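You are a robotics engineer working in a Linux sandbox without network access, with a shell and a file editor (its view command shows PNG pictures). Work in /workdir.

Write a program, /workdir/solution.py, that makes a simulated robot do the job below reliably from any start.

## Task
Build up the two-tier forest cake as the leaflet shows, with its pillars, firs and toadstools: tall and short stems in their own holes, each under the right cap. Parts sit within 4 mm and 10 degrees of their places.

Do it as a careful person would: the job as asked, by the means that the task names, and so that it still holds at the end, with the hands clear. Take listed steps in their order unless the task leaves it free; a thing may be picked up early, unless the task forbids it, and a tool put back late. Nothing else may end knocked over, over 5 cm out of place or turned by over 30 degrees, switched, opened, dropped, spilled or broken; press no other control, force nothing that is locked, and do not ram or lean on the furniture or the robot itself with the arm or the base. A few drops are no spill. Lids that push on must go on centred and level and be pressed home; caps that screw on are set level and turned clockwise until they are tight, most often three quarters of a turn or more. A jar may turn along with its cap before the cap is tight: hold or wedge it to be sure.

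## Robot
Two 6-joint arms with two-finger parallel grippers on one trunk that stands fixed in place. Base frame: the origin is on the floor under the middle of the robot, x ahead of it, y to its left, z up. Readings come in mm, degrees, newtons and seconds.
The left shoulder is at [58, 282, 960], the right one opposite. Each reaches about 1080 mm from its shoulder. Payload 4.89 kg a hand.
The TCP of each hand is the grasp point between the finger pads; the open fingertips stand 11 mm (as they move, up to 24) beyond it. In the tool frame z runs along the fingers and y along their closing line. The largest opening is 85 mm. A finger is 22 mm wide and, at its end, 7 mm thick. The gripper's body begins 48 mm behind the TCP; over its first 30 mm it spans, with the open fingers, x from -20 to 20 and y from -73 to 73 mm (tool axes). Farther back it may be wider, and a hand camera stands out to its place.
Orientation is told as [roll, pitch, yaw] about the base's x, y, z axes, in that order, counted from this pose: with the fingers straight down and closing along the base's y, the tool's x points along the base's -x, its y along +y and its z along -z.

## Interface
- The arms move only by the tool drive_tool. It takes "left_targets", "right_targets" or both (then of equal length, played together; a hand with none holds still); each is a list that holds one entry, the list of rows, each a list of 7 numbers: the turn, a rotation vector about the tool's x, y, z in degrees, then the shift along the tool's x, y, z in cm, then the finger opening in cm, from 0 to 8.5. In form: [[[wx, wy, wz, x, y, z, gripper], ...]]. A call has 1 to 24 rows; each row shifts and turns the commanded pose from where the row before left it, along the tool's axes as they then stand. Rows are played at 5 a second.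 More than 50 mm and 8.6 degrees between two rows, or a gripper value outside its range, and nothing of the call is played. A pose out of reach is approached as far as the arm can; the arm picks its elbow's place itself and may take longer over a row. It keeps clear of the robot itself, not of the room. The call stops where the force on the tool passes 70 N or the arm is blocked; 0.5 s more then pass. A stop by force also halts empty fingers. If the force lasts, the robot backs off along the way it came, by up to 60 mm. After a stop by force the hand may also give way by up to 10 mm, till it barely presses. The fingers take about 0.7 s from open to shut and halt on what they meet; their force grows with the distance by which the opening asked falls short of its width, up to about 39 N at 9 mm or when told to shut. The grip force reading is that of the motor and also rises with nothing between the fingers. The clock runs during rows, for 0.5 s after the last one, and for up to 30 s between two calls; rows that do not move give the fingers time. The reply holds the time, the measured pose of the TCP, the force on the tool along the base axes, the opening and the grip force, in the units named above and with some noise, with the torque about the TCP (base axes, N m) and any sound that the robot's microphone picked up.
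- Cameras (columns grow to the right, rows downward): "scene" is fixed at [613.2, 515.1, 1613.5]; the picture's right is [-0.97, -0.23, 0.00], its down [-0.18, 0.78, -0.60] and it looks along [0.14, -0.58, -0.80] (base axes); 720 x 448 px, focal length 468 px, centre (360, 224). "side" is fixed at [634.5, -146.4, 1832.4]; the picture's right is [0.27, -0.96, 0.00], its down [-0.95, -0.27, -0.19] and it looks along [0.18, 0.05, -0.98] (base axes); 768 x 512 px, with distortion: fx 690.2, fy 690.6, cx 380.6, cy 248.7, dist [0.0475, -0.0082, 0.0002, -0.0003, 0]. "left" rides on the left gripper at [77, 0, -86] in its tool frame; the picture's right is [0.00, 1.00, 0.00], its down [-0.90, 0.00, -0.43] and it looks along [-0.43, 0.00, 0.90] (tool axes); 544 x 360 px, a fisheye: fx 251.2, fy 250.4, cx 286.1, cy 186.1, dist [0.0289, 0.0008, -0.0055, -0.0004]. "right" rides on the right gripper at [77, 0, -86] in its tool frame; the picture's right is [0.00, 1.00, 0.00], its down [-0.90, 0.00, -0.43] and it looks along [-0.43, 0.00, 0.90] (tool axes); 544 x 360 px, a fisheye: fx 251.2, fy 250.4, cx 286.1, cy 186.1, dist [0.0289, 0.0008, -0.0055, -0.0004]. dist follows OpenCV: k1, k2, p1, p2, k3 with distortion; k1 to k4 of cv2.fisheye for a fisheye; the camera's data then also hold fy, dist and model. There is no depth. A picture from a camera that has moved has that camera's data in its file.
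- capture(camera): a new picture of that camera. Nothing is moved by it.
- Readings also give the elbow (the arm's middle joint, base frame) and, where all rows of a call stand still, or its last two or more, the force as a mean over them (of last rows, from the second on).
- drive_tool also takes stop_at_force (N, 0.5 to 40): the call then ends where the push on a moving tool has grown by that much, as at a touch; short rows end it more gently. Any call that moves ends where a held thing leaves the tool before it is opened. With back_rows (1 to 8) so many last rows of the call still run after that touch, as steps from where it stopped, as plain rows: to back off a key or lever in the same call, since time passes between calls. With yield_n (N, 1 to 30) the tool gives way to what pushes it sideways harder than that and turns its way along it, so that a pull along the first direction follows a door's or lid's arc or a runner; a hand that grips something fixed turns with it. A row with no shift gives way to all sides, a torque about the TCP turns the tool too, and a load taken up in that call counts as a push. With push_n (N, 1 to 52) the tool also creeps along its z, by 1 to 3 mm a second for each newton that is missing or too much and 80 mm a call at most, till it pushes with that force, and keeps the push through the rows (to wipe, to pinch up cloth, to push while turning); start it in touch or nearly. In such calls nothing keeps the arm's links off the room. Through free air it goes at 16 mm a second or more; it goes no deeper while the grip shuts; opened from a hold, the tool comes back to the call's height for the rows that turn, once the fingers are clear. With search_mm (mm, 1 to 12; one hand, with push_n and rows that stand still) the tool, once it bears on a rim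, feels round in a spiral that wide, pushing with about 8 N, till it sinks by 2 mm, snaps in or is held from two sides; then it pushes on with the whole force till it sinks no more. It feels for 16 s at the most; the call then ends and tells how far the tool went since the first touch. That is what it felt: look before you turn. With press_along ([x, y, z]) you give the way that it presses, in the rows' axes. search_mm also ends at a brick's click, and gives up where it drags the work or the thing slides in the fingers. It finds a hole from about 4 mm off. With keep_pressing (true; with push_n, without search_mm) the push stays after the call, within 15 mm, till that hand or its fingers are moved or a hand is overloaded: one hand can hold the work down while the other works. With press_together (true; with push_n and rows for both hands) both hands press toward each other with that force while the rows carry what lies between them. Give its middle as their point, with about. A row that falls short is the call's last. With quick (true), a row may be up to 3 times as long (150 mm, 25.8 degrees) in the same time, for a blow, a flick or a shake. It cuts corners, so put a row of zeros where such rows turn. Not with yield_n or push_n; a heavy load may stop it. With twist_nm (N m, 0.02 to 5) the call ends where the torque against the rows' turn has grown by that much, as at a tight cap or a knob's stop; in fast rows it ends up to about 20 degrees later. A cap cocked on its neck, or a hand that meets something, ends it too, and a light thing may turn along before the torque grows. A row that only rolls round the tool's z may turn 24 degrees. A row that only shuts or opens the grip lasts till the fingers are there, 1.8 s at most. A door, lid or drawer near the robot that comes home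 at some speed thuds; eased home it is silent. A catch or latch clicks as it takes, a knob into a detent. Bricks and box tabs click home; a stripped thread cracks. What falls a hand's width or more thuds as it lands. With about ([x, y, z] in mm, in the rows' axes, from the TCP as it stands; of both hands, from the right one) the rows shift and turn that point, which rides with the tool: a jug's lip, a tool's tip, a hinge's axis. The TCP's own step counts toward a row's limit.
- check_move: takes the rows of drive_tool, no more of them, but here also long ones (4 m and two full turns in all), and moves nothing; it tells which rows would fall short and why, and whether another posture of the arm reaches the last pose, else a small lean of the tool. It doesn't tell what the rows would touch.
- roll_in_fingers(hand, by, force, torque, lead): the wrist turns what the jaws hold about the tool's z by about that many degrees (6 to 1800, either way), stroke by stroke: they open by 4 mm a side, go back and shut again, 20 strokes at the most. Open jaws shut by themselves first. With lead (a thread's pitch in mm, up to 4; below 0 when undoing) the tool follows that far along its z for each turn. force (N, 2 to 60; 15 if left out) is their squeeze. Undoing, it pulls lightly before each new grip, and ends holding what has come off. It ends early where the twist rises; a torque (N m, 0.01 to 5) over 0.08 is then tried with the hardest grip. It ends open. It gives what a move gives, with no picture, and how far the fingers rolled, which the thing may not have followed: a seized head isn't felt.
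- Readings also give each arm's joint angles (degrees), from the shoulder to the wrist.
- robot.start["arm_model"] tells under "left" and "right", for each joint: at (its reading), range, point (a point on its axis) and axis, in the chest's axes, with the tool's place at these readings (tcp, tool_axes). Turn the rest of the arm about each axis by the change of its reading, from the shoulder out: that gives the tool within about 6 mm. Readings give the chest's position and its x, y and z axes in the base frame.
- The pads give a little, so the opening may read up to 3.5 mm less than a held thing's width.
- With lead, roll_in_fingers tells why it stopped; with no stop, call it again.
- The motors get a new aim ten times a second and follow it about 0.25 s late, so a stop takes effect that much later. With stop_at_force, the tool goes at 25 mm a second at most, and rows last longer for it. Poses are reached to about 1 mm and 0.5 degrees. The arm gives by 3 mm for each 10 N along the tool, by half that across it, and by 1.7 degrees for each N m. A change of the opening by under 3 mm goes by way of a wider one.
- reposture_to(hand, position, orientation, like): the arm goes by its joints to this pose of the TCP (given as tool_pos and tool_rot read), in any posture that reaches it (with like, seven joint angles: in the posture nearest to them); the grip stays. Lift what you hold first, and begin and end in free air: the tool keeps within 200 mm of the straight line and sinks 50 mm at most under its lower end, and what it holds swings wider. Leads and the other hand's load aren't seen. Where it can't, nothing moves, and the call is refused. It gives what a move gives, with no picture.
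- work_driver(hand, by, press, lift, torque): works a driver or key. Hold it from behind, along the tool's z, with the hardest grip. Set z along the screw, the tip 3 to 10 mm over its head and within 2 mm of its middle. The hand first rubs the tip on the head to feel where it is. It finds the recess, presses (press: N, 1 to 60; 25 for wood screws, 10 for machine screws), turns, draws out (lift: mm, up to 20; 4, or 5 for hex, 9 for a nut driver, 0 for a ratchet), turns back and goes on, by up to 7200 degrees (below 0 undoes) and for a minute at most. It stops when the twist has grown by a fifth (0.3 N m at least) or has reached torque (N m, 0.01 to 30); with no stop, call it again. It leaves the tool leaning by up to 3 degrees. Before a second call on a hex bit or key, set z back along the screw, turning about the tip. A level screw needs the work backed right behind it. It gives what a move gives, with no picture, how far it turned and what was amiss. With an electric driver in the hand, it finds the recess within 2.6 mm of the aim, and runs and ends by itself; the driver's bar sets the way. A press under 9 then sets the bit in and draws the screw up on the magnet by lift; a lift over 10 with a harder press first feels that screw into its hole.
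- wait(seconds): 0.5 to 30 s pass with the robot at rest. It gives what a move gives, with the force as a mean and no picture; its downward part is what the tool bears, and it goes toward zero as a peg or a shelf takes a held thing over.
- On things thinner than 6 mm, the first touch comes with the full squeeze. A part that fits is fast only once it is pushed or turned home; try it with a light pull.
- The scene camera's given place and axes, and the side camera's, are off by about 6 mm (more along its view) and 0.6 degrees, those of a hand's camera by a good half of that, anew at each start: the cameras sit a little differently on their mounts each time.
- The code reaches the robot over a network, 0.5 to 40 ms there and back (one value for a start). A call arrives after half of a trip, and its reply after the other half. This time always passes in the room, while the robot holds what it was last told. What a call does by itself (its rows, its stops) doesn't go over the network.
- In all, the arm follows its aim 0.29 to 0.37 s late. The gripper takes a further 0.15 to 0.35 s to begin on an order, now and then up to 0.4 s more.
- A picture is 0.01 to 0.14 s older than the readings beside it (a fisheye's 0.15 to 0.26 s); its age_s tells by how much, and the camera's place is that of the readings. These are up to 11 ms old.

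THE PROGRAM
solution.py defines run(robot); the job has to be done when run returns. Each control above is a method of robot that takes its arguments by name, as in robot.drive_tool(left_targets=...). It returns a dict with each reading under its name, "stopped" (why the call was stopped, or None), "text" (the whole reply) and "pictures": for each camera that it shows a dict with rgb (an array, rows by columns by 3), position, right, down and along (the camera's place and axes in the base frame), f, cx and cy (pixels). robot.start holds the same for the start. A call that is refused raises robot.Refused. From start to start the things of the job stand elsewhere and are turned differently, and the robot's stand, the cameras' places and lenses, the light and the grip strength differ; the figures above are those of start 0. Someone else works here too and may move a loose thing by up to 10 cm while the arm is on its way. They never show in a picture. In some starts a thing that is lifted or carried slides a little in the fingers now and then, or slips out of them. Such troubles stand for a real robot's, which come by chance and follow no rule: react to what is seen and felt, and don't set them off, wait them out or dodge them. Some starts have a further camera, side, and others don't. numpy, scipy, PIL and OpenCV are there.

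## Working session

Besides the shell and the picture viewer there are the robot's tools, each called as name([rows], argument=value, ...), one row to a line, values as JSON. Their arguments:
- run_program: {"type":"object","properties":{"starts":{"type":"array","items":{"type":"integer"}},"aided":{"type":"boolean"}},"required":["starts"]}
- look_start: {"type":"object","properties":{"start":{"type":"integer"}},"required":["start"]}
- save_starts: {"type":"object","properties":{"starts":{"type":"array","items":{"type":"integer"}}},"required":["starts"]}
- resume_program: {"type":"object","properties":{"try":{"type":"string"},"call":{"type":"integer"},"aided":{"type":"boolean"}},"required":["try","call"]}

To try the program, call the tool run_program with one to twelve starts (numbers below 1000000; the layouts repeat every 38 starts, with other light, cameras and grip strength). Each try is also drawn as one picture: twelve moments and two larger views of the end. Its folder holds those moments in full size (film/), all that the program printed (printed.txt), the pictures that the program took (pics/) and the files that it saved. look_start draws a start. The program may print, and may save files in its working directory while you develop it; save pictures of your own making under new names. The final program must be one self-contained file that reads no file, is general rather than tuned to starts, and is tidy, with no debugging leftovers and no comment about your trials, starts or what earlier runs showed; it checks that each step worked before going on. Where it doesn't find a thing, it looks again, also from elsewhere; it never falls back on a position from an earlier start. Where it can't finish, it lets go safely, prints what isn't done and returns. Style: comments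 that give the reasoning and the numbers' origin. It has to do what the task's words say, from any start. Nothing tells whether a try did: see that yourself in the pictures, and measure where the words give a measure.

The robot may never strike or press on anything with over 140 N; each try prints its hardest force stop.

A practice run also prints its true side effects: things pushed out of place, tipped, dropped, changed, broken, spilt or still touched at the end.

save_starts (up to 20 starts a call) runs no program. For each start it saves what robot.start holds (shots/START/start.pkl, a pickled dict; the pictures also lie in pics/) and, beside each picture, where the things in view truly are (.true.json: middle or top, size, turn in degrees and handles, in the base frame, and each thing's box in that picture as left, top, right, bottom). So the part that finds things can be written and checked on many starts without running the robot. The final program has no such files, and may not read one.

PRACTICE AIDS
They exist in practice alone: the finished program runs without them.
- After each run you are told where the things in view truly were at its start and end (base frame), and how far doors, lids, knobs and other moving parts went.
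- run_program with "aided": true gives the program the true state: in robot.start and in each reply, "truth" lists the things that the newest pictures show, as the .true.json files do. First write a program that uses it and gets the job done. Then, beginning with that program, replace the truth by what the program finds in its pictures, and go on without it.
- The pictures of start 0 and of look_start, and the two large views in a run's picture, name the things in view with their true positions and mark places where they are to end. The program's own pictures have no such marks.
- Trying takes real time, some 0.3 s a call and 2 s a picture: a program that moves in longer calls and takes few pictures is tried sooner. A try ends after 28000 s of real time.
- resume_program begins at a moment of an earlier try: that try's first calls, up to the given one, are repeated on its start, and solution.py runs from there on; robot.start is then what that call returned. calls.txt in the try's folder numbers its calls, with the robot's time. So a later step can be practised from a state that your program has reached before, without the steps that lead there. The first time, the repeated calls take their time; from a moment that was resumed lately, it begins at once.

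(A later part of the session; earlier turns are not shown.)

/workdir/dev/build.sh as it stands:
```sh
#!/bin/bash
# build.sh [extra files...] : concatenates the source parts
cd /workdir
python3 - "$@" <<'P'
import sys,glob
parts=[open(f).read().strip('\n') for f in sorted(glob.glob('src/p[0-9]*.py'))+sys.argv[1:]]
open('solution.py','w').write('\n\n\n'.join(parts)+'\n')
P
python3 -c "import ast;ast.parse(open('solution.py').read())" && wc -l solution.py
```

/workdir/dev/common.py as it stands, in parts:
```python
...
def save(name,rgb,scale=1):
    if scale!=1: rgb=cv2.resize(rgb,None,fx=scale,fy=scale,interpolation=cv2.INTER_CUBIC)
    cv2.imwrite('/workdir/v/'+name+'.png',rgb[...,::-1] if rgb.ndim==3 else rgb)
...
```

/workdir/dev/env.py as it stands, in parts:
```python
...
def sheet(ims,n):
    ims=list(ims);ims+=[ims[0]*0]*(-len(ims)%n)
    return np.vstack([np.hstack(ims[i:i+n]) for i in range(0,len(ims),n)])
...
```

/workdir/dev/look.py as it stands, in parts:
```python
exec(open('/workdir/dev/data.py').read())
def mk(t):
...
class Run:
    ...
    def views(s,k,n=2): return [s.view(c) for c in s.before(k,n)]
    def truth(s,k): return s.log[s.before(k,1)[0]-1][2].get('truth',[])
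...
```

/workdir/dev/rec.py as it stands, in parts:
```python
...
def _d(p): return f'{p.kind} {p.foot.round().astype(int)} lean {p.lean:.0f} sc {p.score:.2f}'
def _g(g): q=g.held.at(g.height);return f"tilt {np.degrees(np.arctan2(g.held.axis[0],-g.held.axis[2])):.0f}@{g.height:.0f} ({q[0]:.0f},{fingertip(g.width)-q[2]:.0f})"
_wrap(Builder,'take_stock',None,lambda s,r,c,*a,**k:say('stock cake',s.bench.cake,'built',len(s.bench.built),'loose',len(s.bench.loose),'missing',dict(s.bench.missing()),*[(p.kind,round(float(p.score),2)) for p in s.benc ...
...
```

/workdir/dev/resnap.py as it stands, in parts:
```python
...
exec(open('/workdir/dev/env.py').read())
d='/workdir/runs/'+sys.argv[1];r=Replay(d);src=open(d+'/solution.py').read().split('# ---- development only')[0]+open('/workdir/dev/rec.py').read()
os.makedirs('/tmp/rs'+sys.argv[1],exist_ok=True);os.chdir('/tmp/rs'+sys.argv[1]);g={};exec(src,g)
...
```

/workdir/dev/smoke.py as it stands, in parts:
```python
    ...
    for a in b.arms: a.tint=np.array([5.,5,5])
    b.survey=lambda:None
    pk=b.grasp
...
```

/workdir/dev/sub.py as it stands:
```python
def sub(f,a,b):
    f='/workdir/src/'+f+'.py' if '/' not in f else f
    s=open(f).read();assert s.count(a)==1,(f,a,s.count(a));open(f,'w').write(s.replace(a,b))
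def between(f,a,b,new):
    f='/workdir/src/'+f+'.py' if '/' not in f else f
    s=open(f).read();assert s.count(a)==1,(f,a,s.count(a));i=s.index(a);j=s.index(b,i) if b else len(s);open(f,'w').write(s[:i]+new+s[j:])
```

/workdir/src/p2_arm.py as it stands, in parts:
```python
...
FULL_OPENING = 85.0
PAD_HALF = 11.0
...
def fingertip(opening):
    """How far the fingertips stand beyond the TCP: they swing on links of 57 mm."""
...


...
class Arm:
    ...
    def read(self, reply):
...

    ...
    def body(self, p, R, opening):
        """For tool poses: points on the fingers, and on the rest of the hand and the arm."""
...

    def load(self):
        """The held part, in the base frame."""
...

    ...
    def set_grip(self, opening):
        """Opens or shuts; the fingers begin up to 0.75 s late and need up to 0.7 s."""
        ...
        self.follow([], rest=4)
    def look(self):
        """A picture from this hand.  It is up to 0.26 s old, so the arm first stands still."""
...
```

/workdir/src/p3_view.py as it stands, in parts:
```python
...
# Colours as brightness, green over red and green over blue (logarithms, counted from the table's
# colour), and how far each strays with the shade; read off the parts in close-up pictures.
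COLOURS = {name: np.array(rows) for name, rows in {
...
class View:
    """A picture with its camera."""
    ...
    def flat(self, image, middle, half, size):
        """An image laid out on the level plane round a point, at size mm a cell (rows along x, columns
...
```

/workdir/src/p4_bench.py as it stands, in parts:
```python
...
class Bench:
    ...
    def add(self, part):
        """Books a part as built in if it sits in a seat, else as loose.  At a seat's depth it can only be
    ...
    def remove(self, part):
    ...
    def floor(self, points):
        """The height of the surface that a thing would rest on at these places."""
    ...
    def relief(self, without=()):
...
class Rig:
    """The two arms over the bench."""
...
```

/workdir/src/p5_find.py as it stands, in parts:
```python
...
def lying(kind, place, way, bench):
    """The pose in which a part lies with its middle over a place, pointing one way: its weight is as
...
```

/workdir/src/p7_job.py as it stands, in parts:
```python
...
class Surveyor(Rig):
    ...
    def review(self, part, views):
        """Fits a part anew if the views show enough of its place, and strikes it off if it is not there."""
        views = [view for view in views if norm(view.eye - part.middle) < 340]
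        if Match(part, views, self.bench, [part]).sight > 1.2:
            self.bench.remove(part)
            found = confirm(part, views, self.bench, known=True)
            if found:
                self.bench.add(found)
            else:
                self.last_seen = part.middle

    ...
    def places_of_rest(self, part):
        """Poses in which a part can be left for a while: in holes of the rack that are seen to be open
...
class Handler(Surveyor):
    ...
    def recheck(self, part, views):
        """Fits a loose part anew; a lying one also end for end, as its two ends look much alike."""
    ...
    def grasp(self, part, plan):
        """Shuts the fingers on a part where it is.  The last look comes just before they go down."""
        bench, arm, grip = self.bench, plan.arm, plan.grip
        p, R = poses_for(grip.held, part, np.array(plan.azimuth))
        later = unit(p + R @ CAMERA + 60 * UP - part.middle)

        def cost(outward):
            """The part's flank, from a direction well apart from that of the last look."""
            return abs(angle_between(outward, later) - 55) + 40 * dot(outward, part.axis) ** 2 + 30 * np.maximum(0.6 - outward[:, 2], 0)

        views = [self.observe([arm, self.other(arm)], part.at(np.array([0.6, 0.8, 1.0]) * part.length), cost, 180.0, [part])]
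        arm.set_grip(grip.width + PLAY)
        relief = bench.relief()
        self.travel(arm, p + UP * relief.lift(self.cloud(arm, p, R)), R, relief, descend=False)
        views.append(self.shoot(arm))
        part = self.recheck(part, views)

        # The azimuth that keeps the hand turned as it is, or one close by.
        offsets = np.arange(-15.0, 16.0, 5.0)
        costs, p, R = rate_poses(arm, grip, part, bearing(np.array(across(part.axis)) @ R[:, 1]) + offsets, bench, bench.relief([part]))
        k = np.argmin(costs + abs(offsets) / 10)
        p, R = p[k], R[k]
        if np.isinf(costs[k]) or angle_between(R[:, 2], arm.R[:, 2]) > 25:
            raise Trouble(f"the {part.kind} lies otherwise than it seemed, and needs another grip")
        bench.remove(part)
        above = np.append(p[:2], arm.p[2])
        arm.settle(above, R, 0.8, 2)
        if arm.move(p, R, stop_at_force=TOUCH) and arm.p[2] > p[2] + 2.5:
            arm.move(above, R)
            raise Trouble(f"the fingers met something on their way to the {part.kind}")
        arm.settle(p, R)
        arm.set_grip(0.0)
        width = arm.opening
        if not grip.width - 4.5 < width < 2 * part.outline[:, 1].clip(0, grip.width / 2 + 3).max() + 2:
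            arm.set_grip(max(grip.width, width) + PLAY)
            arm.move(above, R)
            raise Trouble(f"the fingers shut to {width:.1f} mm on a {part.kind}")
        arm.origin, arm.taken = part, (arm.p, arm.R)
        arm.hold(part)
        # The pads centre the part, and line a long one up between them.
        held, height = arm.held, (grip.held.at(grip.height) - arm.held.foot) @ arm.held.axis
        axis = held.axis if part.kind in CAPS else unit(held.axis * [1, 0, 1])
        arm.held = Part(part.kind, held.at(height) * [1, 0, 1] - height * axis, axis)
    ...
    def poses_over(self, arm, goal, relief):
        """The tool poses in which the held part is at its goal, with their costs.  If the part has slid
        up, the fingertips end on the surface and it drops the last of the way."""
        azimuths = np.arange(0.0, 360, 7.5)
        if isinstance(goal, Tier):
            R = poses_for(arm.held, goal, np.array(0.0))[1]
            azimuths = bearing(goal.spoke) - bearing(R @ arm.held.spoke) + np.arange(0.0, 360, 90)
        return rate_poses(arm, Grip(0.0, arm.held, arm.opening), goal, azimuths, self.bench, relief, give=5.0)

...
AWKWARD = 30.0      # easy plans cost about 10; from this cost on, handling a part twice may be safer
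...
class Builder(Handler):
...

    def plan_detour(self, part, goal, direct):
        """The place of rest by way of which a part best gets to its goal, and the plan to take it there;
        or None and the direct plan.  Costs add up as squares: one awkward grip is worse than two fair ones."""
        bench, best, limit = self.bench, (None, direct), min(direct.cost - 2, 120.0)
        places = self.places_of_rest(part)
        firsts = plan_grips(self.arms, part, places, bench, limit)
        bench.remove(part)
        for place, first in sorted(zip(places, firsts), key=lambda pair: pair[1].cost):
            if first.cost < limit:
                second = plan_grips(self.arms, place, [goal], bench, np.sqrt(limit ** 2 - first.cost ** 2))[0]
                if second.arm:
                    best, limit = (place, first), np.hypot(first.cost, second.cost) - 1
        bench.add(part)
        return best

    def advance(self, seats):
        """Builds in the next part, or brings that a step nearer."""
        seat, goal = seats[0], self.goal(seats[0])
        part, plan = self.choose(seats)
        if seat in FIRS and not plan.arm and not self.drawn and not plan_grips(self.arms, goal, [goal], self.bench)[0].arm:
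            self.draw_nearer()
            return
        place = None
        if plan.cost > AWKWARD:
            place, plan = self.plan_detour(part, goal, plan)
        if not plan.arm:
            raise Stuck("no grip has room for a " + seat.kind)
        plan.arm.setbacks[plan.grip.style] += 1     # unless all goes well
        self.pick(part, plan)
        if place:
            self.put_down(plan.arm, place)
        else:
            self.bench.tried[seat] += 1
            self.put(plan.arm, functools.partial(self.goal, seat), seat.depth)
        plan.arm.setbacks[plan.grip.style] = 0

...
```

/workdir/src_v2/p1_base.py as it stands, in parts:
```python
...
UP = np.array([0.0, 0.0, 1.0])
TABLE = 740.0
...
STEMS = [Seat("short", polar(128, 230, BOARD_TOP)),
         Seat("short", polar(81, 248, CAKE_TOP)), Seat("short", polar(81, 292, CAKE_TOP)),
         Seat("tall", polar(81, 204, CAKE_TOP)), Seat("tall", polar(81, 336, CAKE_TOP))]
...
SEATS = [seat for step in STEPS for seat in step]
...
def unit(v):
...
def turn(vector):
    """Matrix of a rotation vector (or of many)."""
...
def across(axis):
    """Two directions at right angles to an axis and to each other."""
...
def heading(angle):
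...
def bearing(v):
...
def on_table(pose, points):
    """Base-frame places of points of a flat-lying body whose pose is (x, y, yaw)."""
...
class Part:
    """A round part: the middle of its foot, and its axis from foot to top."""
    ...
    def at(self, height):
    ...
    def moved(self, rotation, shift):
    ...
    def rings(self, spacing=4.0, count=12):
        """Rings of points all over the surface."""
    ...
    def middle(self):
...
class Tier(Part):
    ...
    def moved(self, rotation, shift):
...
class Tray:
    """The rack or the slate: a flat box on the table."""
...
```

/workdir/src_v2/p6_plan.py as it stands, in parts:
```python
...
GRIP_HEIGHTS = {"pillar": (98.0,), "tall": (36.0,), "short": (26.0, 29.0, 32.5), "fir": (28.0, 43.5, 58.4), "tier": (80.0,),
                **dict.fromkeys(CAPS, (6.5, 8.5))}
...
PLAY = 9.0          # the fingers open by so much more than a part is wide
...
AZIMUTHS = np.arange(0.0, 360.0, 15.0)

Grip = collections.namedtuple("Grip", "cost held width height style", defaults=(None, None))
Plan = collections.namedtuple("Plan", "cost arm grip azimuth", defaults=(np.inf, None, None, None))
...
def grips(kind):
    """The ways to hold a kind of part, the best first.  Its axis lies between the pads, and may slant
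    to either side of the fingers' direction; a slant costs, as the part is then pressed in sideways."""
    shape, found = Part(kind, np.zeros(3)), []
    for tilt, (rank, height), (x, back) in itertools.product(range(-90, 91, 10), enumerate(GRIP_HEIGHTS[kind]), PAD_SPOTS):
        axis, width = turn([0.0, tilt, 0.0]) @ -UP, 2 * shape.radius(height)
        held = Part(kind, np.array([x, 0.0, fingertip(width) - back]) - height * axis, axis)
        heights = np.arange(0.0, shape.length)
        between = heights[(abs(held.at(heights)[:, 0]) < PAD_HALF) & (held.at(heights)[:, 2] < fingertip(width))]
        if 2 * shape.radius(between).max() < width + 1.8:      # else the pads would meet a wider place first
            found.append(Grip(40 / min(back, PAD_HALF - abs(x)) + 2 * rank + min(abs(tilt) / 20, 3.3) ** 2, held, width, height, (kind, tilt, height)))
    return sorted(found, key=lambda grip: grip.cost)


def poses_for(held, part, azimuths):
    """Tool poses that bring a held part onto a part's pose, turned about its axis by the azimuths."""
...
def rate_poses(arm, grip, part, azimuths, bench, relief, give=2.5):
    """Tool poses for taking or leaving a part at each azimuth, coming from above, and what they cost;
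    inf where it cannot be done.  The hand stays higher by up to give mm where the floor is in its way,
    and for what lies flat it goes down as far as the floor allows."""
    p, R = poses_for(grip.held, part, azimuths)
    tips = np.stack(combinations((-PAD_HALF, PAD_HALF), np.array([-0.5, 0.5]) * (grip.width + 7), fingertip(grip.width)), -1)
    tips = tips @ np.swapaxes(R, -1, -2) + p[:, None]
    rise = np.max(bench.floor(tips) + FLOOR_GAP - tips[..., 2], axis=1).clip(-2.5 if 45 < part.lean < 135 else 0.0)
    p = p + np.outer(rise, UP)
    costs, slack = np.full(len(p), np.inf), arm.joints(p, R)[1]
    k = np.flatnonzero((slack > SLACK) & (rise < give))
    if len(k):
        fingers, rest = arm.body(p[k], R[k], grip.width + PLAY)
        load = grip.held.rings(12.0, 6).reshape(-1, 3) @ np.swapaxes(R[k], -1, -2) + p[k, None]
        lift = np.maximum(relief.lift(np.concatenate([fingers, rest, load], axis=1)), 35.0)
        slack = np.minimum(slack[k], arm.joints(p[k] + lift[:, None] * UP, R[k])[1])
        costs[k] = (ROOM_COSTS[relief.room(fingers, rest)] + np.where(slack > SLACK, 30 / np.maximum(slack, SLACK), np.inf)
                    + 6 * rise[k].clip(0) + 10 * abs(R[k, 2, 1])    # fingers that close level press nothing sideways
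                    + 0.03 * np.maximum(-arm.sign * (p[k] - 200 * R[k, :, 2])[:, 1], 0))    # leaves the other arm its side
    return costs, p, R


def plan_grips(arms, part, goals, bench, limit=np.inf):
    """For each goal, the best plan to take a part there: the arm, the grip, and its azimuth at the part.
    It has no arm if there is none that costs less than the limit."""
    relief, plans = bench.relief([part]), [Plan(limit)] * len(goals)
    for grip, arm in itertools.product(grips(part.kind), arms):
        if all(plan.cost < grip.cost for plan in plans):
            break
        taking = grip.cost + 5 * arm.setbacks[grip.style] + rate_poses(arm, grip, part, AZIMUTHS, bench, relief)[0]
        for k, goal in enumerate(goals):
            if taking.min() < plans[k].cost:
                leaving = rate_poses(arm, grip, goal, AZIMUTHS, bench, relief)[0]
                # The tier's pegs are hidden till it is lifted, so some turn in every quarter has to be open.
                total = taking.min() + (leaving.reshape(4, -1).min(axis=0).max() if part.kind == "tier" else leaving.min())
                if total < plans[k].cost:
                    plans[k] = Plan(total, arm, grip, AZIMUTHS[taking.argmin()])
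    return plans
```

```bash
cd /workdir; cat > dev/mc.py <<'E'
exec(open('/workdir/dev/t5.py').read().split('for d in sys')[0])
def scene(s,kind,rng):
    """Layout s at the stage at which a kind is due, with one such part lying at random near the rack."""
    rig=Rig(Rb(s));B=rig.bench;T=truth(s);c=[t for t in T if t['name']=='forest cake'][0]
    B.cake=np.array([*c['centre'][:2],c['yaw']]);B.surveyed=True
    P=np.array([t['centre'][:2] for t in T if t['name']=='cake pillar']);m=P.mean(0);w=unit(P[P[:,1].argmax()]-P[P[:,1].argmin()]);yaw=bearing(w)-90
    B.trays['rack']=Tray('rack',[*(m-75*heading(yaw)[:2]),yaw]);pose=B.trays['rack'].pose
    n={'short':4,'tall':7,'fir':14}[kind]
    for seat in SEATS[:n]: B.built[seat]=Part(seat.kind,on_table(B.cake,seat.foot))
    B.loose=[Part('fir',on_table(pose,[25,y,756])) for y in (-75,-25,25,75)][:3 if kind=='fir' else 4]
    if kind=='fir': B.loose=[]
    while True:
        home=on_table(pose,[{'fir':25,'tall':-25,'short':-75}[kind],rng.choice([-75,-25,25,75]),740]);q=home+rng.uniform(60,140)*heading(rng.uniform(0,360))
        p=lying(kind,q,heading(rng.uniform(0,360)),B);R=p.rings().reshape(-1,3)
        if np.all(B.floor((R[:,None]+5*heading(np.arange(0,360,90))).reshape(-1,3))==TABLE): break
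    B.loose.append(p);return rig,p
def take(rig,p,limit=120):
    B=rig.bench;rel=B.relief([p]);best=limit
    for g in grips(p.kind):
        if g.cost>best or best<40: break
        best=min([best]+[g.cost+rate_poses(a,g,p,AZIMUTHS,B,rel)[0].min() for a in rig.arms])
    return best<limit
if __name__=='__main__':
  rng=np.random.default_rng(0)
  for kind in ('short','tall','fir'):
    C=collections.Counter()
    for s in range(38):
      for _ in range(2):
        rig,p=scene(s,kind,rng);B=rig.bench
        if take(rig,p): C['ok']+=1;continue
        keep=B.loose;B.loose=[p];alone=take(rig,p);B.loose=keep[:-1]
        turned=next((a for a in (20,-20,40,-40) if take(rig,lying(kind,p.middle,heading(bearing(p.axis)+a),B))),None)
        C[('alone' if alone else '')+('turned' if turned else '') or 'none']+=1;print(s,kind,p.middle.round(),round(bearing(p.axis)),alone,turned)
    print(kind,dict(C))
E
time python3 dev/mc.py
```

```text
10 short [825. 181. 747.] -158 False 40
18 short [839.  94. 747.] -37 False -40
32 short [829. 321. 747.] -10 False None
short {'ok': 73, 'turned': 2, 'none': 1}
7 tall [713. 207. 748.] 91 False -40
7 tall [774. 358. 748.] 164 False -20
9 tall [922. 225. 748.] 162 False -40
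18 tall [883.  74. 748.] -14 True None
20 tall [697. 256. 748.] 84 False -40
21 tall [893.  60. 748.] -11 False None
22 tall [922.  -6. 748.] -19 False None
26 tall [748. 229. 748.] -177 False -40
30 tall [794.  24. 748.] 43 False 40
35 tall [626. 231. 748.] 98 False -40
36 tall [829. 373. 748.] -173 False 40
tall {'ok': 65, 'turned': 8, 'alone': 1, 'none': 2}
3 fir [1018.   57.  753.] 8 False None
4 fir [945. 180. 753.] 87 False 40
5 fir [1031.  228.  753.] -66 False None
6 fir [954. 112. 753.] -61 False None
7 fir [961. 225. 753.] -69 False None
8 fir [964. 151. 753.] -45 False -20
8 fir [960.  67. 753.] -26 False None
9 fir [1007.   81.  753.] 157 False None
13 fir [998. 261. 753.] 7 False 40
14 fir [1021.  236.  753.] 147 False 20
14 fir [962. 332. 753.] -21 False -20
15 fir [980. 221. 753.] -54 False -40
16 fir [872.  70. 753.] -25 False None
18 fir [1009.  367.  753.] -170 False None
19 fir [913. 281. 753.] -26 False -40
22 fir [1004.   54.  753.] -38 False None
26 fir [923. -45. 753.] -55 False -40
28 fir [978. 125. 753.] -6 False None
28 fir [1062.  203.  753.] -4 False None
29 fir [777. 100. 753.] 145 False -20
30 fir [1027.   89.  753.] 4 False None
31 fir [1026.  174.  753.] 88 False 20
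31 fir [1001.   99.  753.] -70 False None
32 fir [963.  74. 753.] 11 False 40
33 fir [959. 177. 753.] -57 False -40
34 fir [896.  61. 753.] 161 False 20
fir {'ok': 50, 'none': 13, 'turned': 13}
real	1m48.370s
user	1m43.894s
sys	0m3.623s
```

```bash
cd /workdir; cat > dev/t4.py <<'E'
exec(open('/workdir/dev/data.py').read())
ims=[]
for s in range(38):
    st=load(s);T=truth(s);c=[t for t in T if t['name']=='forest cake'][0]
    pic=st['pictures'].get('side') or st['pictures']['scene'];v=View(pic)
    im,_=v.flat(v.rgb,np.array([850.,c['centre'][1]+330,752.]),(200,210),2.0);im=im[::-1,::-1];im=np.clip(im*200/np.percentile(im,97),0,255).astype(np.uint8).copy()
    cv2.putText(im,str(s),(3,16),0,.6,(255,0,0),2);cv2.line(im,(0,50),(8,50),(255,0,0),2);ims.append(im)
save('a',sheet(ims,7))
E
python3 dev/t4.py
```

```text
(no output)
```

View /workdir/v/a.png

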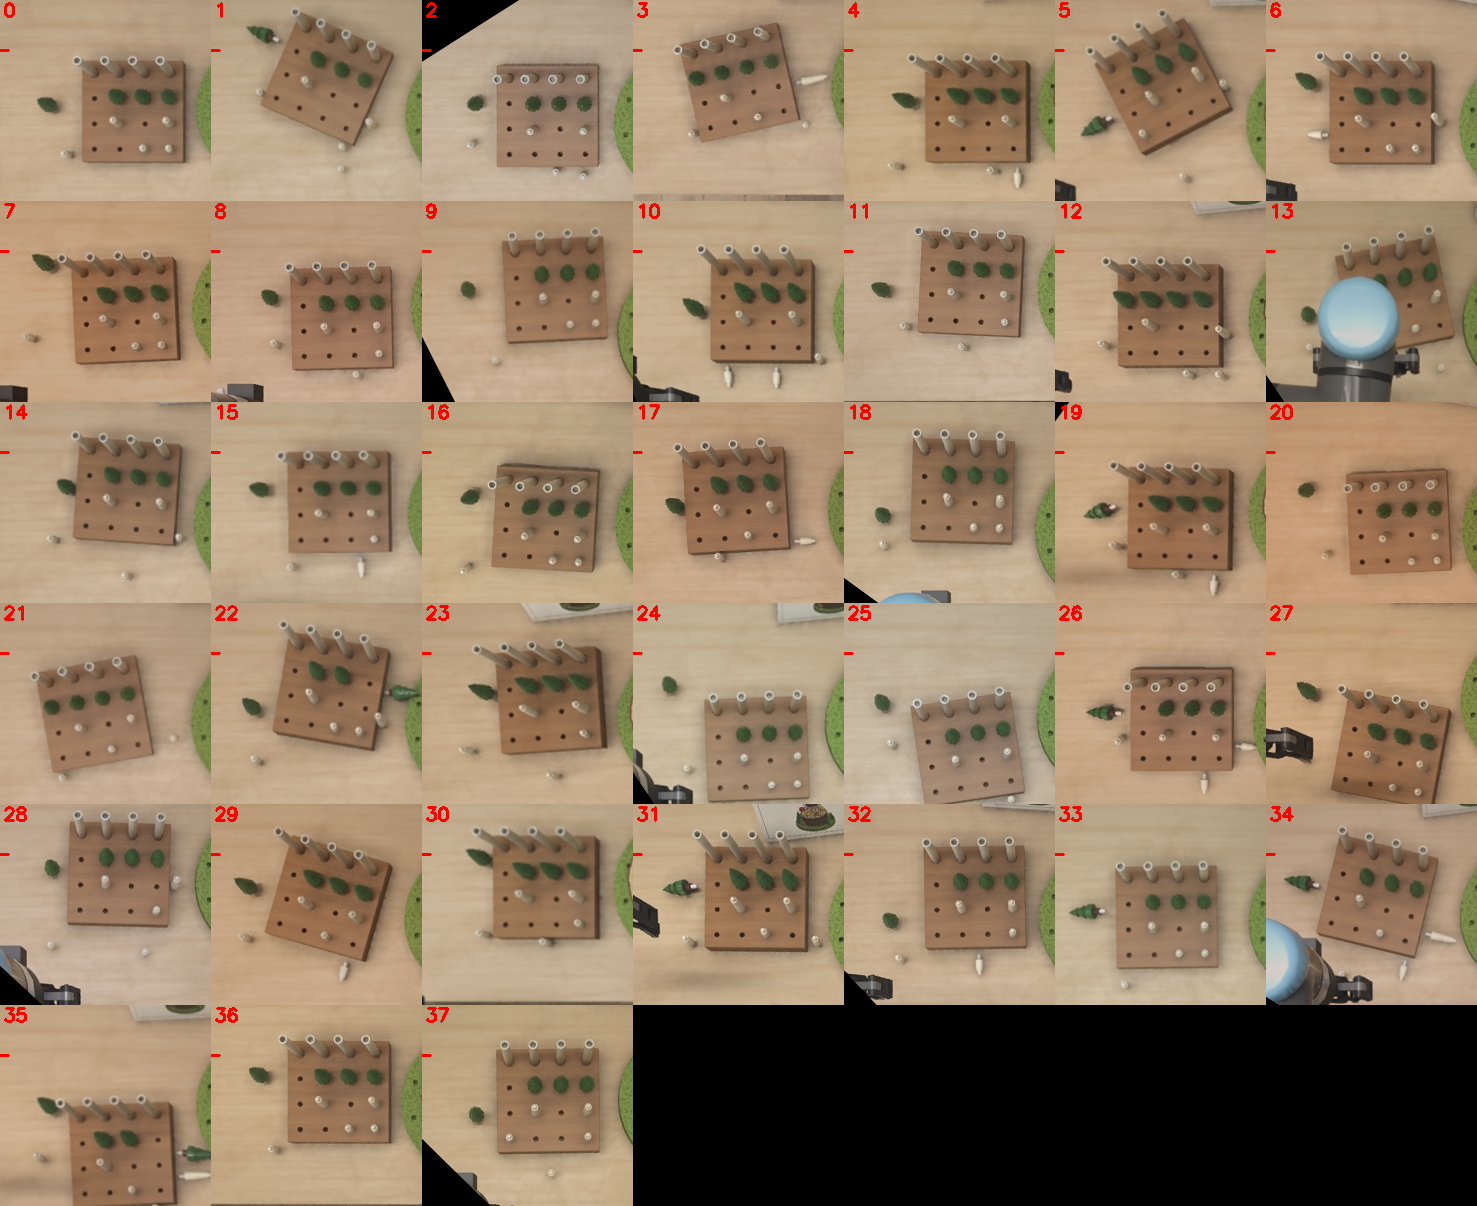

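```bash
cd /workdir; python3 - <<'E'
exec(open('/workdir/dev/sub.py').read())
sub('p6_plan','Grip = collections.namedtuple("Grip", "cost held width height style", defaults=(None, None))','Grip = collections.namedtuple("Grip", "cost held width opening height style skew", defaults=(0.0, None, 0.0))')
sub('p6_plan','''            found.append(Grip(40 / min(back, PAD_HALF - abs(x)) + 2 * rank + min(abs(tilt) / 20, 3.3) ** 2, held, width, height, (kind, tilt, height)))
    return sorted(found, key=lambda grip: grip.cost)
''','''            cost = 40 / min(back, PAD_HALF - abs(x)) + 2 * rank + min(abs(tilt) / 20, 3.3) ** 2
            found.append(Grip(cost, held, width, width + PLAY, height, (kind, tilt, height)))
    return sorted(found, key=lambda grip: grip.cost)


def skew_grips(kind):
    """Grips for a lying part that the hand cannot meet squarely: opened wider, the fingers turn it as they shut."""
    found = [grip._replace(cost=grip.cost + 0.3 * abs(skew) + reach / 10, skew=skew, style=(kind, skew),
                           opening=(grip.width + 2 * reach * heading(abs(skew))[1]) / heading(skew)[0] + PLAY)
             for grip in grips(kind) for skew in (-45, -30, -15, 15, 30, 45) for reach in (12, 22)
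             if abs(grip.style[1]) >= 40 and grip.height == GRIP_HEIGHTS[kind][0]]
    return sorted((grip for grip in found if grip.opening < FULL_OPENING), key=lambda grip: grip.cost)


def as_gripped(part, grip):
    """The part as it lies once the fingers have shut."""
    pivot, rotation = part.at(grip.height), turn(grip.skew * UP)
    return part.moved(rotation, pivot - rotation @ pivot)
''')
sub('p6_plan','arm.body(p[k], R[k], grip.width + PLAY)','arm.body(p[k], R[k], grip.opening)')
between('p6_plan','def plan_grips(',None,'''def plan_grips(arms, part, goals, bench, limit=np.inf, skew=False):
    """For each goal, the best plan to take a part there: the arm, the grip, and its azimuth at the part.
    It has no arm if there is none that costs less than the limit."""
    relief, plans = bench.relief([] if skew else [part]), [Plan(limit)] * len(goals)
    for grip, arm in itertools.product((skew_grips if skew else grips)(part.kind), arms):
        if all(plan.cost < grip.cost for plan in plans):
            break
        gripped = as_gripped(part, grip)
        surface = gripped.rings(8.0, 6)
        if skew and np.any(bench.floor(surface) > surface[..., 2] + 2):     # it has no room to turn
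            continue
        taking = grip.cost + 5 * arm.setbacks[grip.style] + rate_poses(arm, grip, gripped, AZIMUTHS, bench, relief)[0]
        for k, goal in enumerate(goals):
            if taking.min() < plans[k].cost:
                leaving = rate_poses(arm, grip, goal, AZIMUTHS, bench, relief)[0]
                # The tier's pegs are hidden till it is lifted, so some turn in every quarter has to be open.
                total = taking.min() + (leaving.reshape(4, -1).min(axis=0).max() if part.kind == "tier" else leaving.min())
                if total < plans[k].cost:
                    plans[k] = Plan(total, arm, grip, AZIMUTHS[taking.argmin()])
    return plans
''')
sub('p7_job','Grip(0.0, arm.held, arm.opening)','Grip(0.0, arm.held, arm.opening, arm.opening + PLAY)')
sub('p7_job','p, R = poses_for(grip.held, part, np.array(plan.azimuth))','p, R = poses_for(grip.held, as_gripped(part, grip), np.array(plan.azimuth))')
sub('p7_job','        arm.set_grip(grip.width + PLAY)\n','        arm.set_grip(grip.opening)\n')
between('p7_job','        part = self.recheck(part, views)\n','        k = np.argmin(costs + abs(offsets)','''        seen = self.recheck(part, views)
        part, relief = as_gripped(seen, grip), bench.relief([] if grip.skew else [seen])

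        # The azimuth that keeps the hand turned as it is, or one close by.
        offsets = np.arange(-15.0, 16.0, 5.0)
        costs, p, R = rate_poses(arm, grip, part, bearing(np.array(across(part.axis)) @ R[:, 1]) + offsets, bench, relief)
''')
sub('p7_job','''        bench.remove(part)
        above =''','''        bench.remove(seen)
        above =''')
sub('p7_job','arm.set_grip(max(grip.width, width) + PLAY)','arm.set_grip(max(grip.opening, width + PLAY))')
between('p7_job','    def plan_detour(','    def advance(','''    def plan_detour(self, part, goal, direct):
        """The place of rest by way of which a part best gets to its goal, and the plan to take it there;
        or None and the direct plan.  Costs add up as squares: one awkward grip is worse than two fair ones.
        A skew grip leaves the part's pose in doubt, so it only serves to lay it down elsewhere."""
        bench, best, limit = self.bench, (None, direct), min(direct.cost - 2, 120.0)
        places = self.places_of_rest(part)
        for skew in (False, True):
            if skew:
                places = [place for place in places if place.lean > 45 and part.lean > 45 and limit > 2 * AWKWARD]
            firsts = plan_grips(self.arms, part, places, bench, limit, skew)
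            bench.remove(part)
            for place, first in sorted(zip(places, firsts), key=lambda pair: pair[1].cost):
                if first.cost < limit:
                    second = plan_grips(self.arms, place, [goal], bench, np.sqrt(limit ** 2 - first.cost ** 2))[0]
                    if second.arm:
                        best, limit = (place, first), np.hypot(first.cost, second.cost) - 1
            bench.add(part)
        return best

''')
sub('/workdir/dev/rec.py','''{fingertip(g.width)-q[2]:.0f})"''','''{fingertip(g.width)-q[2]:.0f})"+(f" SKEW {g.skew} open {g.opening:.0f}" if g.skew else "")''')
E
cat > dev/t4.py <<'E'
exec(open('/workdir/dev/look.py').read())
def desc(g): q=g.held.at(g.height);return f"{g.style} ({q[0]:.0f},{fingertip(g.width)-q[2]:.0f}) ax {g.held.axis} open {g.opening:.0f}"
r=Run('013_start41');b=r.rig(461);B=b.bench;P=[p for p in B.loose if p.kind=='tall'][0]
it=iter(r.views(461,2));b.look_at=lambda *a:next(it)
t0=time.time();p,f=b.plan_detour(P,b.goal(STEMS[4]),Plan());print(time.time()-t0)
print(p and (p.foot,p.axis),f.arm and (f.arm.side,desc(f.grip),f.cost))
E
python3 dev/t4.py
```

```text
4.789935111999512
(array([ 797.45, -586.26,  749.7 ]), array([-0.  , -1.  , -0.05])) ('right', "('tall', -15) (0,4) ax [-0.98  0.   -0.17] open 37", np.float64(34.39524705723733))
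```

```bash
cd /workdir; dev/build.sh dev/rec.py; sed -i 's/b.survey=lambda:None/b.survey=b.check_cake=lambda:None/' dev/smoke.py; timeout 500 python3 dev/smoke.py 008_start22 2>&1 | tail -5
```

```text
2046 solution.py
pillar r -30 8 | pillar l -30 10 | pillar l -30 8 | pillar l -30 8 | short l -10 8 | short l -10 7 | short r -10 8 | tall l -20 6 | tall r 20 8 | brown r -10@8 9 | yellow r 0@8 9 | brown r 0@8 9 | red r 0@8 9 | yellow r 0@8 9 | fir l -20@44 10 | fir l -30 9 | fir r -30 10 | VACANT 12
fir r 60 33 | tier r -10 5 | red r 0@8 9 | 468 2138 132
```

run_program(starts=[39,60,73,79,63,66], aided=true)

```text
start 39: the program ran to its end; ended at 1349 s after 994 calls; force stops 2, the hardest at 100 N; side effects: none; picture: runs/014_start39/film.png
truly, at the start (base frame, mm): forest cake middle [813.0, 15.0, 780.0], turned -90.0 degrees; cake pillar middle [983.0, 358.0, 801.0], turned -114.0 degrees; cake pillar middle [963.0, 312.0, 801.0], turned -114.0 degrees; cake pillar middle [943.0, 266.0, 801.0], turned -114.0 degrees; cake pillar middle [923.0, 220.0, 801.0], turned -114.0 degrees; small cake tier middle [971.0, -255.0, 791.0], turned 32.0 degrees; tall toadstool stem middle [872.0, 352.0, 788.0], turned -114.0 degrees; red toadstool cap middle [795.0, -211.0, 758.0], turned -107.0 degrees; short toadstool stem middle [857.0, 451.0, 761.0], turned -45.0 degrees; yellow toadstool cap middle [712.0, -253.0, 759.0], turned -107.0 degrees; short toadstool stem middle [750.0, 289.0, 761.0], turned -28.0 degrees; brown toadstool cap middle [758.0, -334.0, 758.0], turned -107.0 degrees; tall toadstool stem middle [795.0, 233.0, 772.0], turned -158.0 degrees; yellow toadstool cap middle [693.0, -314.0, 759.0], turned -107.0 degrees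; short toadstool stem middle [706.0, 291.0, 761.0], turned 27.0 degrees; brown toadstool cap middle [730.0, -192.0, 758.0], turned -107.0 degrees
truly, at the end (base frame, mm): forest cake middle [813.0, 15.0, 780.0], turned -90.0 degrees; cake pillar middle [814.0, 42.0, 815.0], turned -151.0 degrees; cake pillar middle [871.0, 42.0, 815.0], turned -166.0 degrees; cake pillar middle [815.0, -13.0, 815.0], turned -166.0 degrees; cake pillar middle [871.0, -14.0, 815.0], turned -144.0 degrees; small cake tier middle [844.0, 15.0, 912.0], turned 90.0 degrees; tall toadstool stem middle [780.0, 89.0, 841.0], turned -146.0 degrees; red toadstool cap middle [844.0, 15.0, 965.0], turned -121.0 degrees; short toadstool stem middle [715.0, 96.0, 765.0], turned 15.0 degrees; yellow toadstool cap middle [780.0, -58.0, 877.0], turned -61.0 degrees; short toadstool stem middle [738.0, 45.0, 830.0], turned -49.0 degrees; brown toadstool cap middle [739.0, -15.0, 853.0], turned -62.0 degrees; tall toadstool stem middle [780.0, -59.0, 841.0], turned 159.0 degrees; yellow toadstool cap middle [737.0, 46.0, 854.0], turned 51.0 degrees; short toadstool stem middle [739.0, -15.0, 830.0], turned -121.0 degrees; brown toadstool cap middle [715.0, 96.0, 788.0], turned 59.0 degrees

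start 60: the program ran to its end; ended at 1218 s after 870 calls; force stops 0; side effects: none; picture: runs/014_start60/film.png
truly, at the start (base frame, mm): forest cake middle [813.0, -135.0, 780.0], turned -90.0 degrees; cake pillar middle [963.0, 222.0, 801.0], turned -100.0 degrees; cake pillar middle [954.0, 173.0, 801.0], turned -100.0 degrees; cake pillar middle [946.0, 123.0, 801.0], turned -100.0 degrees; cake pillar middle [938.0, 74.0, 801.0], turned -100.0 degrees; small cake tier middle [909.0, -433.0, 791.0], turned 88.0 degrees; tall toadstool stem middle [856.0, 190.0, 788.0], turned -100.0 degrees; red toadstool cap middle [743.0, -362.0, 758.0], turned -69.0 degrees; short toadstool stem middle [738.0, 310.0, 761.0], turned 180.0 degrees; yellow toadstool cap middle [703.0, -446.0, 759.0], turned -69.0 degrees; short toadstool stem middle [790.0, 99.0, 777.0], turned -100.0 degrees; brown toadstool cap middle [789.0, -481.0, 758.0], turned -69.0 degrees; tall toadstool stem middle [815.0, 61.0, 772.0], turned -128.0 degrees; yellow toadstool cap middle [743.0, -525.0, 759.0], turned -134.0 degrees; short toadstool stem middle [798.0, 149.0, 777.0], turned -100.0 degrees; brown toadstool cap middle [659.0, -400.0, 758.0], turned 169.0 degrees
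truly, at the end (base frame, mm): forest cake middle [813.0, -135.0, 780.0], turned -90.0 degrees; cake pillar middle [872.0, -107.0, 815.0], turned -145.0 degrees; cake pillar middle [815.0, -163.0, 815.0], turned -152.0 degrees; cake pillar middle [814.0, -107.0, 815.0], turned -152.0 degrees; cake pillar middle [871.0, -163.0, 815.0], turned -84.0 degrees; small cake tier middle [843.0, -136.0, 912.0], turned 90.0 degrees; tall toadstool stem middle [780.0, -62.0, 841.0], turned -144.0 degrees; red toadstool cap middle [844.0, -135.0, 965.0], turned -108.0 degrees; short toadstool stem middle [739.0, -105.0, 830.0], turned 22.0 degrees; yellow toadstool cap middle [780.0, -208.0, 877.0], turned -23.0 degrees; short toadstool stem middle [738.0, -166.0, 830.0], turned -163.0 degrees; brown toadstool cap middle [739.0, -166.0, 853.0], turned -36.0 degrees; tall toadstool stem middle [780.0, -209.0, 841.0], turned -127.0 degrees; yellow toadstool cap middle [739.0, -105.0, 854.0], turned -67.0 degrees; short toadstool stem middle [715.0, -54.0, 765.0], turned -127.0 degrees; brown toadstool cap middle [716.0, -54.0, 788.0], turned 107.0 degrees

start 73: the program ran to its end; ended at 1104 s after 784 calls; force stops 0; side effects: none; picture: runs/014_start73/film.png
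truly, at the start (base frame, mm): forest cake middle [844.0, -109.0, 780.0], turned -90.0 degrees; cake pillar middle [816.0, 265.0, 801.0], turned -87.0 degrees; cake pillar middle [819.0, 216.0, 801.0], turned -87.0 degrees; cake pillar middle [821.0, 166.0, 801.0], turned -87.0 degrees; cake pillar middle [824.0, 116.0, 801.0], turned -87.0 degrees; small cake tier middle [878.0, -345.0, 791.0], turned -82.0 degrees; tall toadstool stem middle [719.0, 211.0, 788.0], turned -87.0 degrees; red toadstool cap middle [735.0, -312.0, 758.0], turned -86.0 degrees; short toadstool stem middle [740.0, 351.0, 761.0], turned -129.0 degrees; yellow toadstool cap middle [672.0, -381.0, 759.0], turned -86.0 degrees; short toadstool stem middle [638.0, 117.0, 761.0], turned -88.0 degrees; brown toadstool cap middle [745.0, -440.0, 758.0], turned -86.0 degrees; tall toadstool stem middle [707.0, 44.0, 748.0], turned -162.0 degrees; yellow toadstool cap middle [663.0, -492.0, 755.0], turned 75.0 degrees; short toadstool stem middle [671.0, 158.0, 777.0], turned -87.0 degrees; brown toadstool cap middle [667.0, -317.0, 758.0], turned -86.0 degrees
truly, at the end (base frame, mm): forest cake middle [844.0, -109.0, 780.0], turned -90.0 degrees; cake pillar middle [846.0, -136.0, 815.0], turned -72.0 degrees; cake pillar middle [846.0, -80.0, 815.0], turned -162.0 degrees; cake pillar middle [903.0, -80.0, 815.0], turned -167.0 degrees; cake pillar middle [902.0, -136.0, 815.0], turned -118.0 degrees; small cake tier middle [878.0, -345.0, 791.0], turned -82.0 degrees; tall toadstool stem middle [811.0, -34.0, 841.0], turned -155.0 degrees; red toadstool cap middle [810.0, -35.0, 876.0], turned -33.0 degrees; short toadstool stem middle [769.0, -79.0, 830.0], turned 87.0 degrees;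 yellow toadstool cap middle [811.0, -183.0, 877.0], turned -108.0 degrees; short toadstool stem middle [746.0, -27.0, 765.0], turned -142.0 degrees; brown toadstool cap middle [746.0, -28.0, 788.0], turned -5.0 degrees; tall toadstool stem middle [811.0, -183.0, 841.0], turned -76.0 degrees; yellow toadstool cap middle [769.0, -79.0, 854.0], turned 149.0 degrees; short toadstool stem middle [770.0, -140.0, 830.0], turned -131.0 degrees; brown toadstool cap middle [770.0, -140.0, 853.0], turned -137.0 degrees

start 79: the program ran to its end; ended at 805 s after 565 calls; force stops 0; side effects: fc stem on the floor; picture: runs/014_start79/film.png
truly, at the start (base frame, mm): forest cake middle [866.0, -148.0, 780.0], turned -93.0 degrees; cake pillar middle [932.0, 274.0, 801.0], turned -77.0 degrees; cake pillar middle [943.0, 226.0, 801.0], turned -77.0 degrees; cake pillar middle [955.0, 177.0, 801.0], turned -77.0 degrees; cake pillar middle [966.0, 128.0, 801.0], turned -77.0 degrees; small cake tier middle [1015.0, -402.0, 791.0], turned -81.0 degrees; tall toadstool stem middle [846.0, 203.0, 788.0], turned -77.0 degrees; red toadstool cap middle [833.0, -405.0, 758.0], turned -91.0 degrees; short toadstool stem middle [774.0, 277.0, 761.0], turned -131.0 degrees; yellow toadstool cap middle [765.0, -469.0, 759.0], turned -91.0 degrees; short toadstool stem middle [793.0, 51.0, 761.0], turned -158.0 degrees; brown toadstool cap middle [847.0, -546.0, 758.0], turned 117.0 degrees; tall toadstool stem middle [883.0, 41.0, 748.0], turned -167.0 degrees; yellow toadstool cap middle [752.0, -559.0, 759.0], turned 65.0 degrees; short toadstool stem middle [809.0, 143.0, 777.0], turned -77.0 degrees; brown toadstool cap middle [744.0, -397.0, 758.0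], turned 69.0 degrees
truly, at the end (base frame, mm): forest cake middle [866.0, -148.0, 780.0], turned -93.0 degrees; cake pillar middle [869.0, -120.0, 815.0], turned -122.0 degrees; cake pillar middle [925.0, -123.0, 815.0], turned -174.0 degrees; cake pillar middle [923.0, -179.0, 815.0], turned -144.0 degrees; cake pillar middle [868.0, -176.0, 815.0], turned -123.0 degrees; small cake tier middle [1015.0, -402.0, 791.0], turned -81.0 degrees; tall toadstool stem middle [837.0, -73.0, 841.0], turned -137.0 degrees; red toadstool cap middle [833.0, -405.0, 758.0], turned -91.0 degrees; short toadstool stem middle [772.0, -62.0, 765.0], turned -117.0 degrees; yellow toadstool cap middle [765.0, -469.0, 759.0], turned -91.0 degrees; short toadstool stem middle [789.0, -175.0, 830.0], turned -159.0 degrees; brown toadstool cap middle [847.0, -546.0, 758.0], turned 117.0 degrees; tall toadstool stem middle [792.0, -623.0, 8.0], turned -180.0 degrees; yellow toadstool cap middle [752.0, -559.0, 759.0], turned 65.0 degrees; short toadstool stem middle [793.0, -115.0, 830.0], turned -127.0 degrees; brown toadstool cap middle [744.0, -397.0, 758.0], turned 69.0 degrees

start 63: the program ran to its end; ended at 1115 s after 863 calls; force stops 0; side effects: none; picture: runs/014_start63/film.png
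truly, at the start (base frame, mm): forest cake middle [815.0, 12.0, 780.0], turned -89.0 degrees; cake pillar middle [812.0, 386.0, 801.0], turned -82.0 degrees; cake pillar middle [820.0, 337.0, 801.0], turned -82.0 degrees; cake pillar middle [827.0, 287.0, 801.0], turned -82.0 degrees; cake pillar middle [834.0, 238.0, 801.0], turned -82.0 degrees; small cake tier middle [923.0, -231.0, 791.0], turned -91.0 degrees; tall toadstool stem middle [721.0, 322.0, 788.0], turned -82.0 degrees; red toadstool cap middle [788.0, -266.0, 758.0], turned -102.0 degrees; short toadstool stem middle [761.0, 453.0, 761.0], turned 149.0 degrees; yellow toadstool cap middle [708.0, -315.0, 759.0], turned -102.0 degrees; short toadstool stem middle [649.0, 216.0, 761.0], turned -30.0 degrees; brown toadstool cap middle [761.0, -391.0, 758.0], turned -102.0 degrees; tall toadstool stem middle [735.0, 223.0, 788.0], turned -82.0 degrees; yellow toadstool cap middle [695.0, -377.0, 759.0], turned -102.0 degrees; short toadstool stem middle [624.0, 248.0, 747.0], turned 112.0 degrees; brown toadstool cap middle [695.0, -245.0, 758.0], turned 41.0 degrees
truly, at the end (base frame, mm): forest cake middle [814.0, 12.0, 780.0], turned -89.0 degrees; cake pillar middle [817.0, -16.0, 815.0], turned -82.0 degrees; cake pillar middle [873.0, 41.0, 815.0], turned -75.0 degrees; cake pillar middle [816.0, 41.0, 815.0], turned -135.0 degrees; cake pillar middle [873.0, -16.0, 816.0], turned -141.0 degrees; small cake tier middle [845.0, 13.0, 912.0], turned -90.0 degrees; tall toadstool stem middle [781.0, 86.0, 841.0], turned -103.0 degrees; red toadstool cap middle [781.0, 87.0, 876.0], turned -117.0 degrees; short toadstool stem middle [739.0, 42.0, 830.0], turned 89.0 degrees; yellow toadstool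 cap middle [782.0, -61.0, 877.0], turned -82.0 degrees; short toadstool stem middle [715.0, 94.0, 765.0], turned -75.0 degrees; brown toadstool cap middle [740.0, -20.0, 853.0], turned -52.0 degrees; tall toadstool stem middle [782.0, -61.0, 841.0], turned -121.0 degrees; yellow toadstool cap middle [738.0, 43.0, 854.0], turned 62.0 degrees; short toadstool stem middle [740.0, -19.0, 830.0], turned 157.0 degrees; brown toadstool cap middle [716.0, 93.0, 788.0], turned 22.0 degrees

start 66: the program ran to its end; ended at 1119 s after 855 calls; force stops 0; side effects: none; picture: runs/014_start66/film.png
truly, at the start (base frame, mm): forest cake middle [895.0, -54.0, 780.0], turned -88.0 degrees; cake pillar middle [987.0, 322.0, 801.0], turned -92.0 degrees; cake pillar middle [986.0, 272.0, 801.0], turned -92.0 degrees; cake pillar middle [984.0, 222.0, 801.0], turned -92.0 degrees; cake pillar middle [983.0, 172.0, 801.0], turned -92.0 degrees; small cake tier middle [949.0, -317.0, 791.0], turned -124.0 degrees; tall toadstool stem middle [886.0, 275.0, 788.0], turned -92.0 degrees; red toadstool cap middle [807.0, -284.0, 758.0], turned -104.0 degrees; short toadstool stem middle [769.0, 384.0, 761.0], turned 24.0 degrees; yellow toadstool cap middle [725.0, -329.0, 759.0], turned -104.0 degrees; short toadstool stem middle [833.0, 176.0, 777.0], turned -92.0 degrees; brown toadstool cap middle [775.0, -408.0, 758.0], turned -104.0 degrees; tall toadstool stem middle [888.0, 138.0, 772.0], turned 132.0 degrees; yellow toadstool cap middle [702.0, -432.0, 756.0], turned -177.0 degrees; short toadstool stem middle [754.0, 198.0, 761.0], turned -66.0 degrees; brown toadstool cap middle [741.0, -267.0, 758.0], turned -104.0 degrees
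truly, at the end (base frame, mm): forest cake middle [895.0, -54.0, 780.0], turned -88.0 degrees; cake pillar middle [897.0, -81.0, 815.0], turned -126.0 degrees; cake pillar middle [895.0, -26.0, 815.0], turned -106.0 degrees; cake pillar middle [952.0, -24.0, 815.0], turned -152.0 degrees; cake pillar middle [953.0, -80.0, 815.0], turned -160.0 degrees; small cake tier middle [924.0, -52.0, 912.0], turned -87.0 degrees; tall toadstool stem middle [864.0, -129.0, 841.0], turned -78.0 degrees; red toadstool cap middle [924.0, -53.0, 965.0], turned -127.0 degrees; short toadstool stem middle [794.0, 25.0, 765.0], turned 69.0 degrees; yellow toadstool cap middle [818.0, -25.0, 854.0], turned 1.0 degrees; short toadstool stem middle [820.0, -87.0, 830.0], turned -136.0 degrees; brown toadstool cap middle [820.0, -86.0, 853.0], turned -67.0 degrees; tall toadstool stem middle [859.0, 19.0, 841.0], turned 117.0 degrees; yellow toadstool cap middle [864.0, -129.0, 877.0], turned -98.0 degrees; short toadstool stem middle [818.0, -26.0, 830.0], turned -152.0 degrees; brown toadstool cap middle [795.0, 24.0, 788.0], turned -157.0 degrees
```

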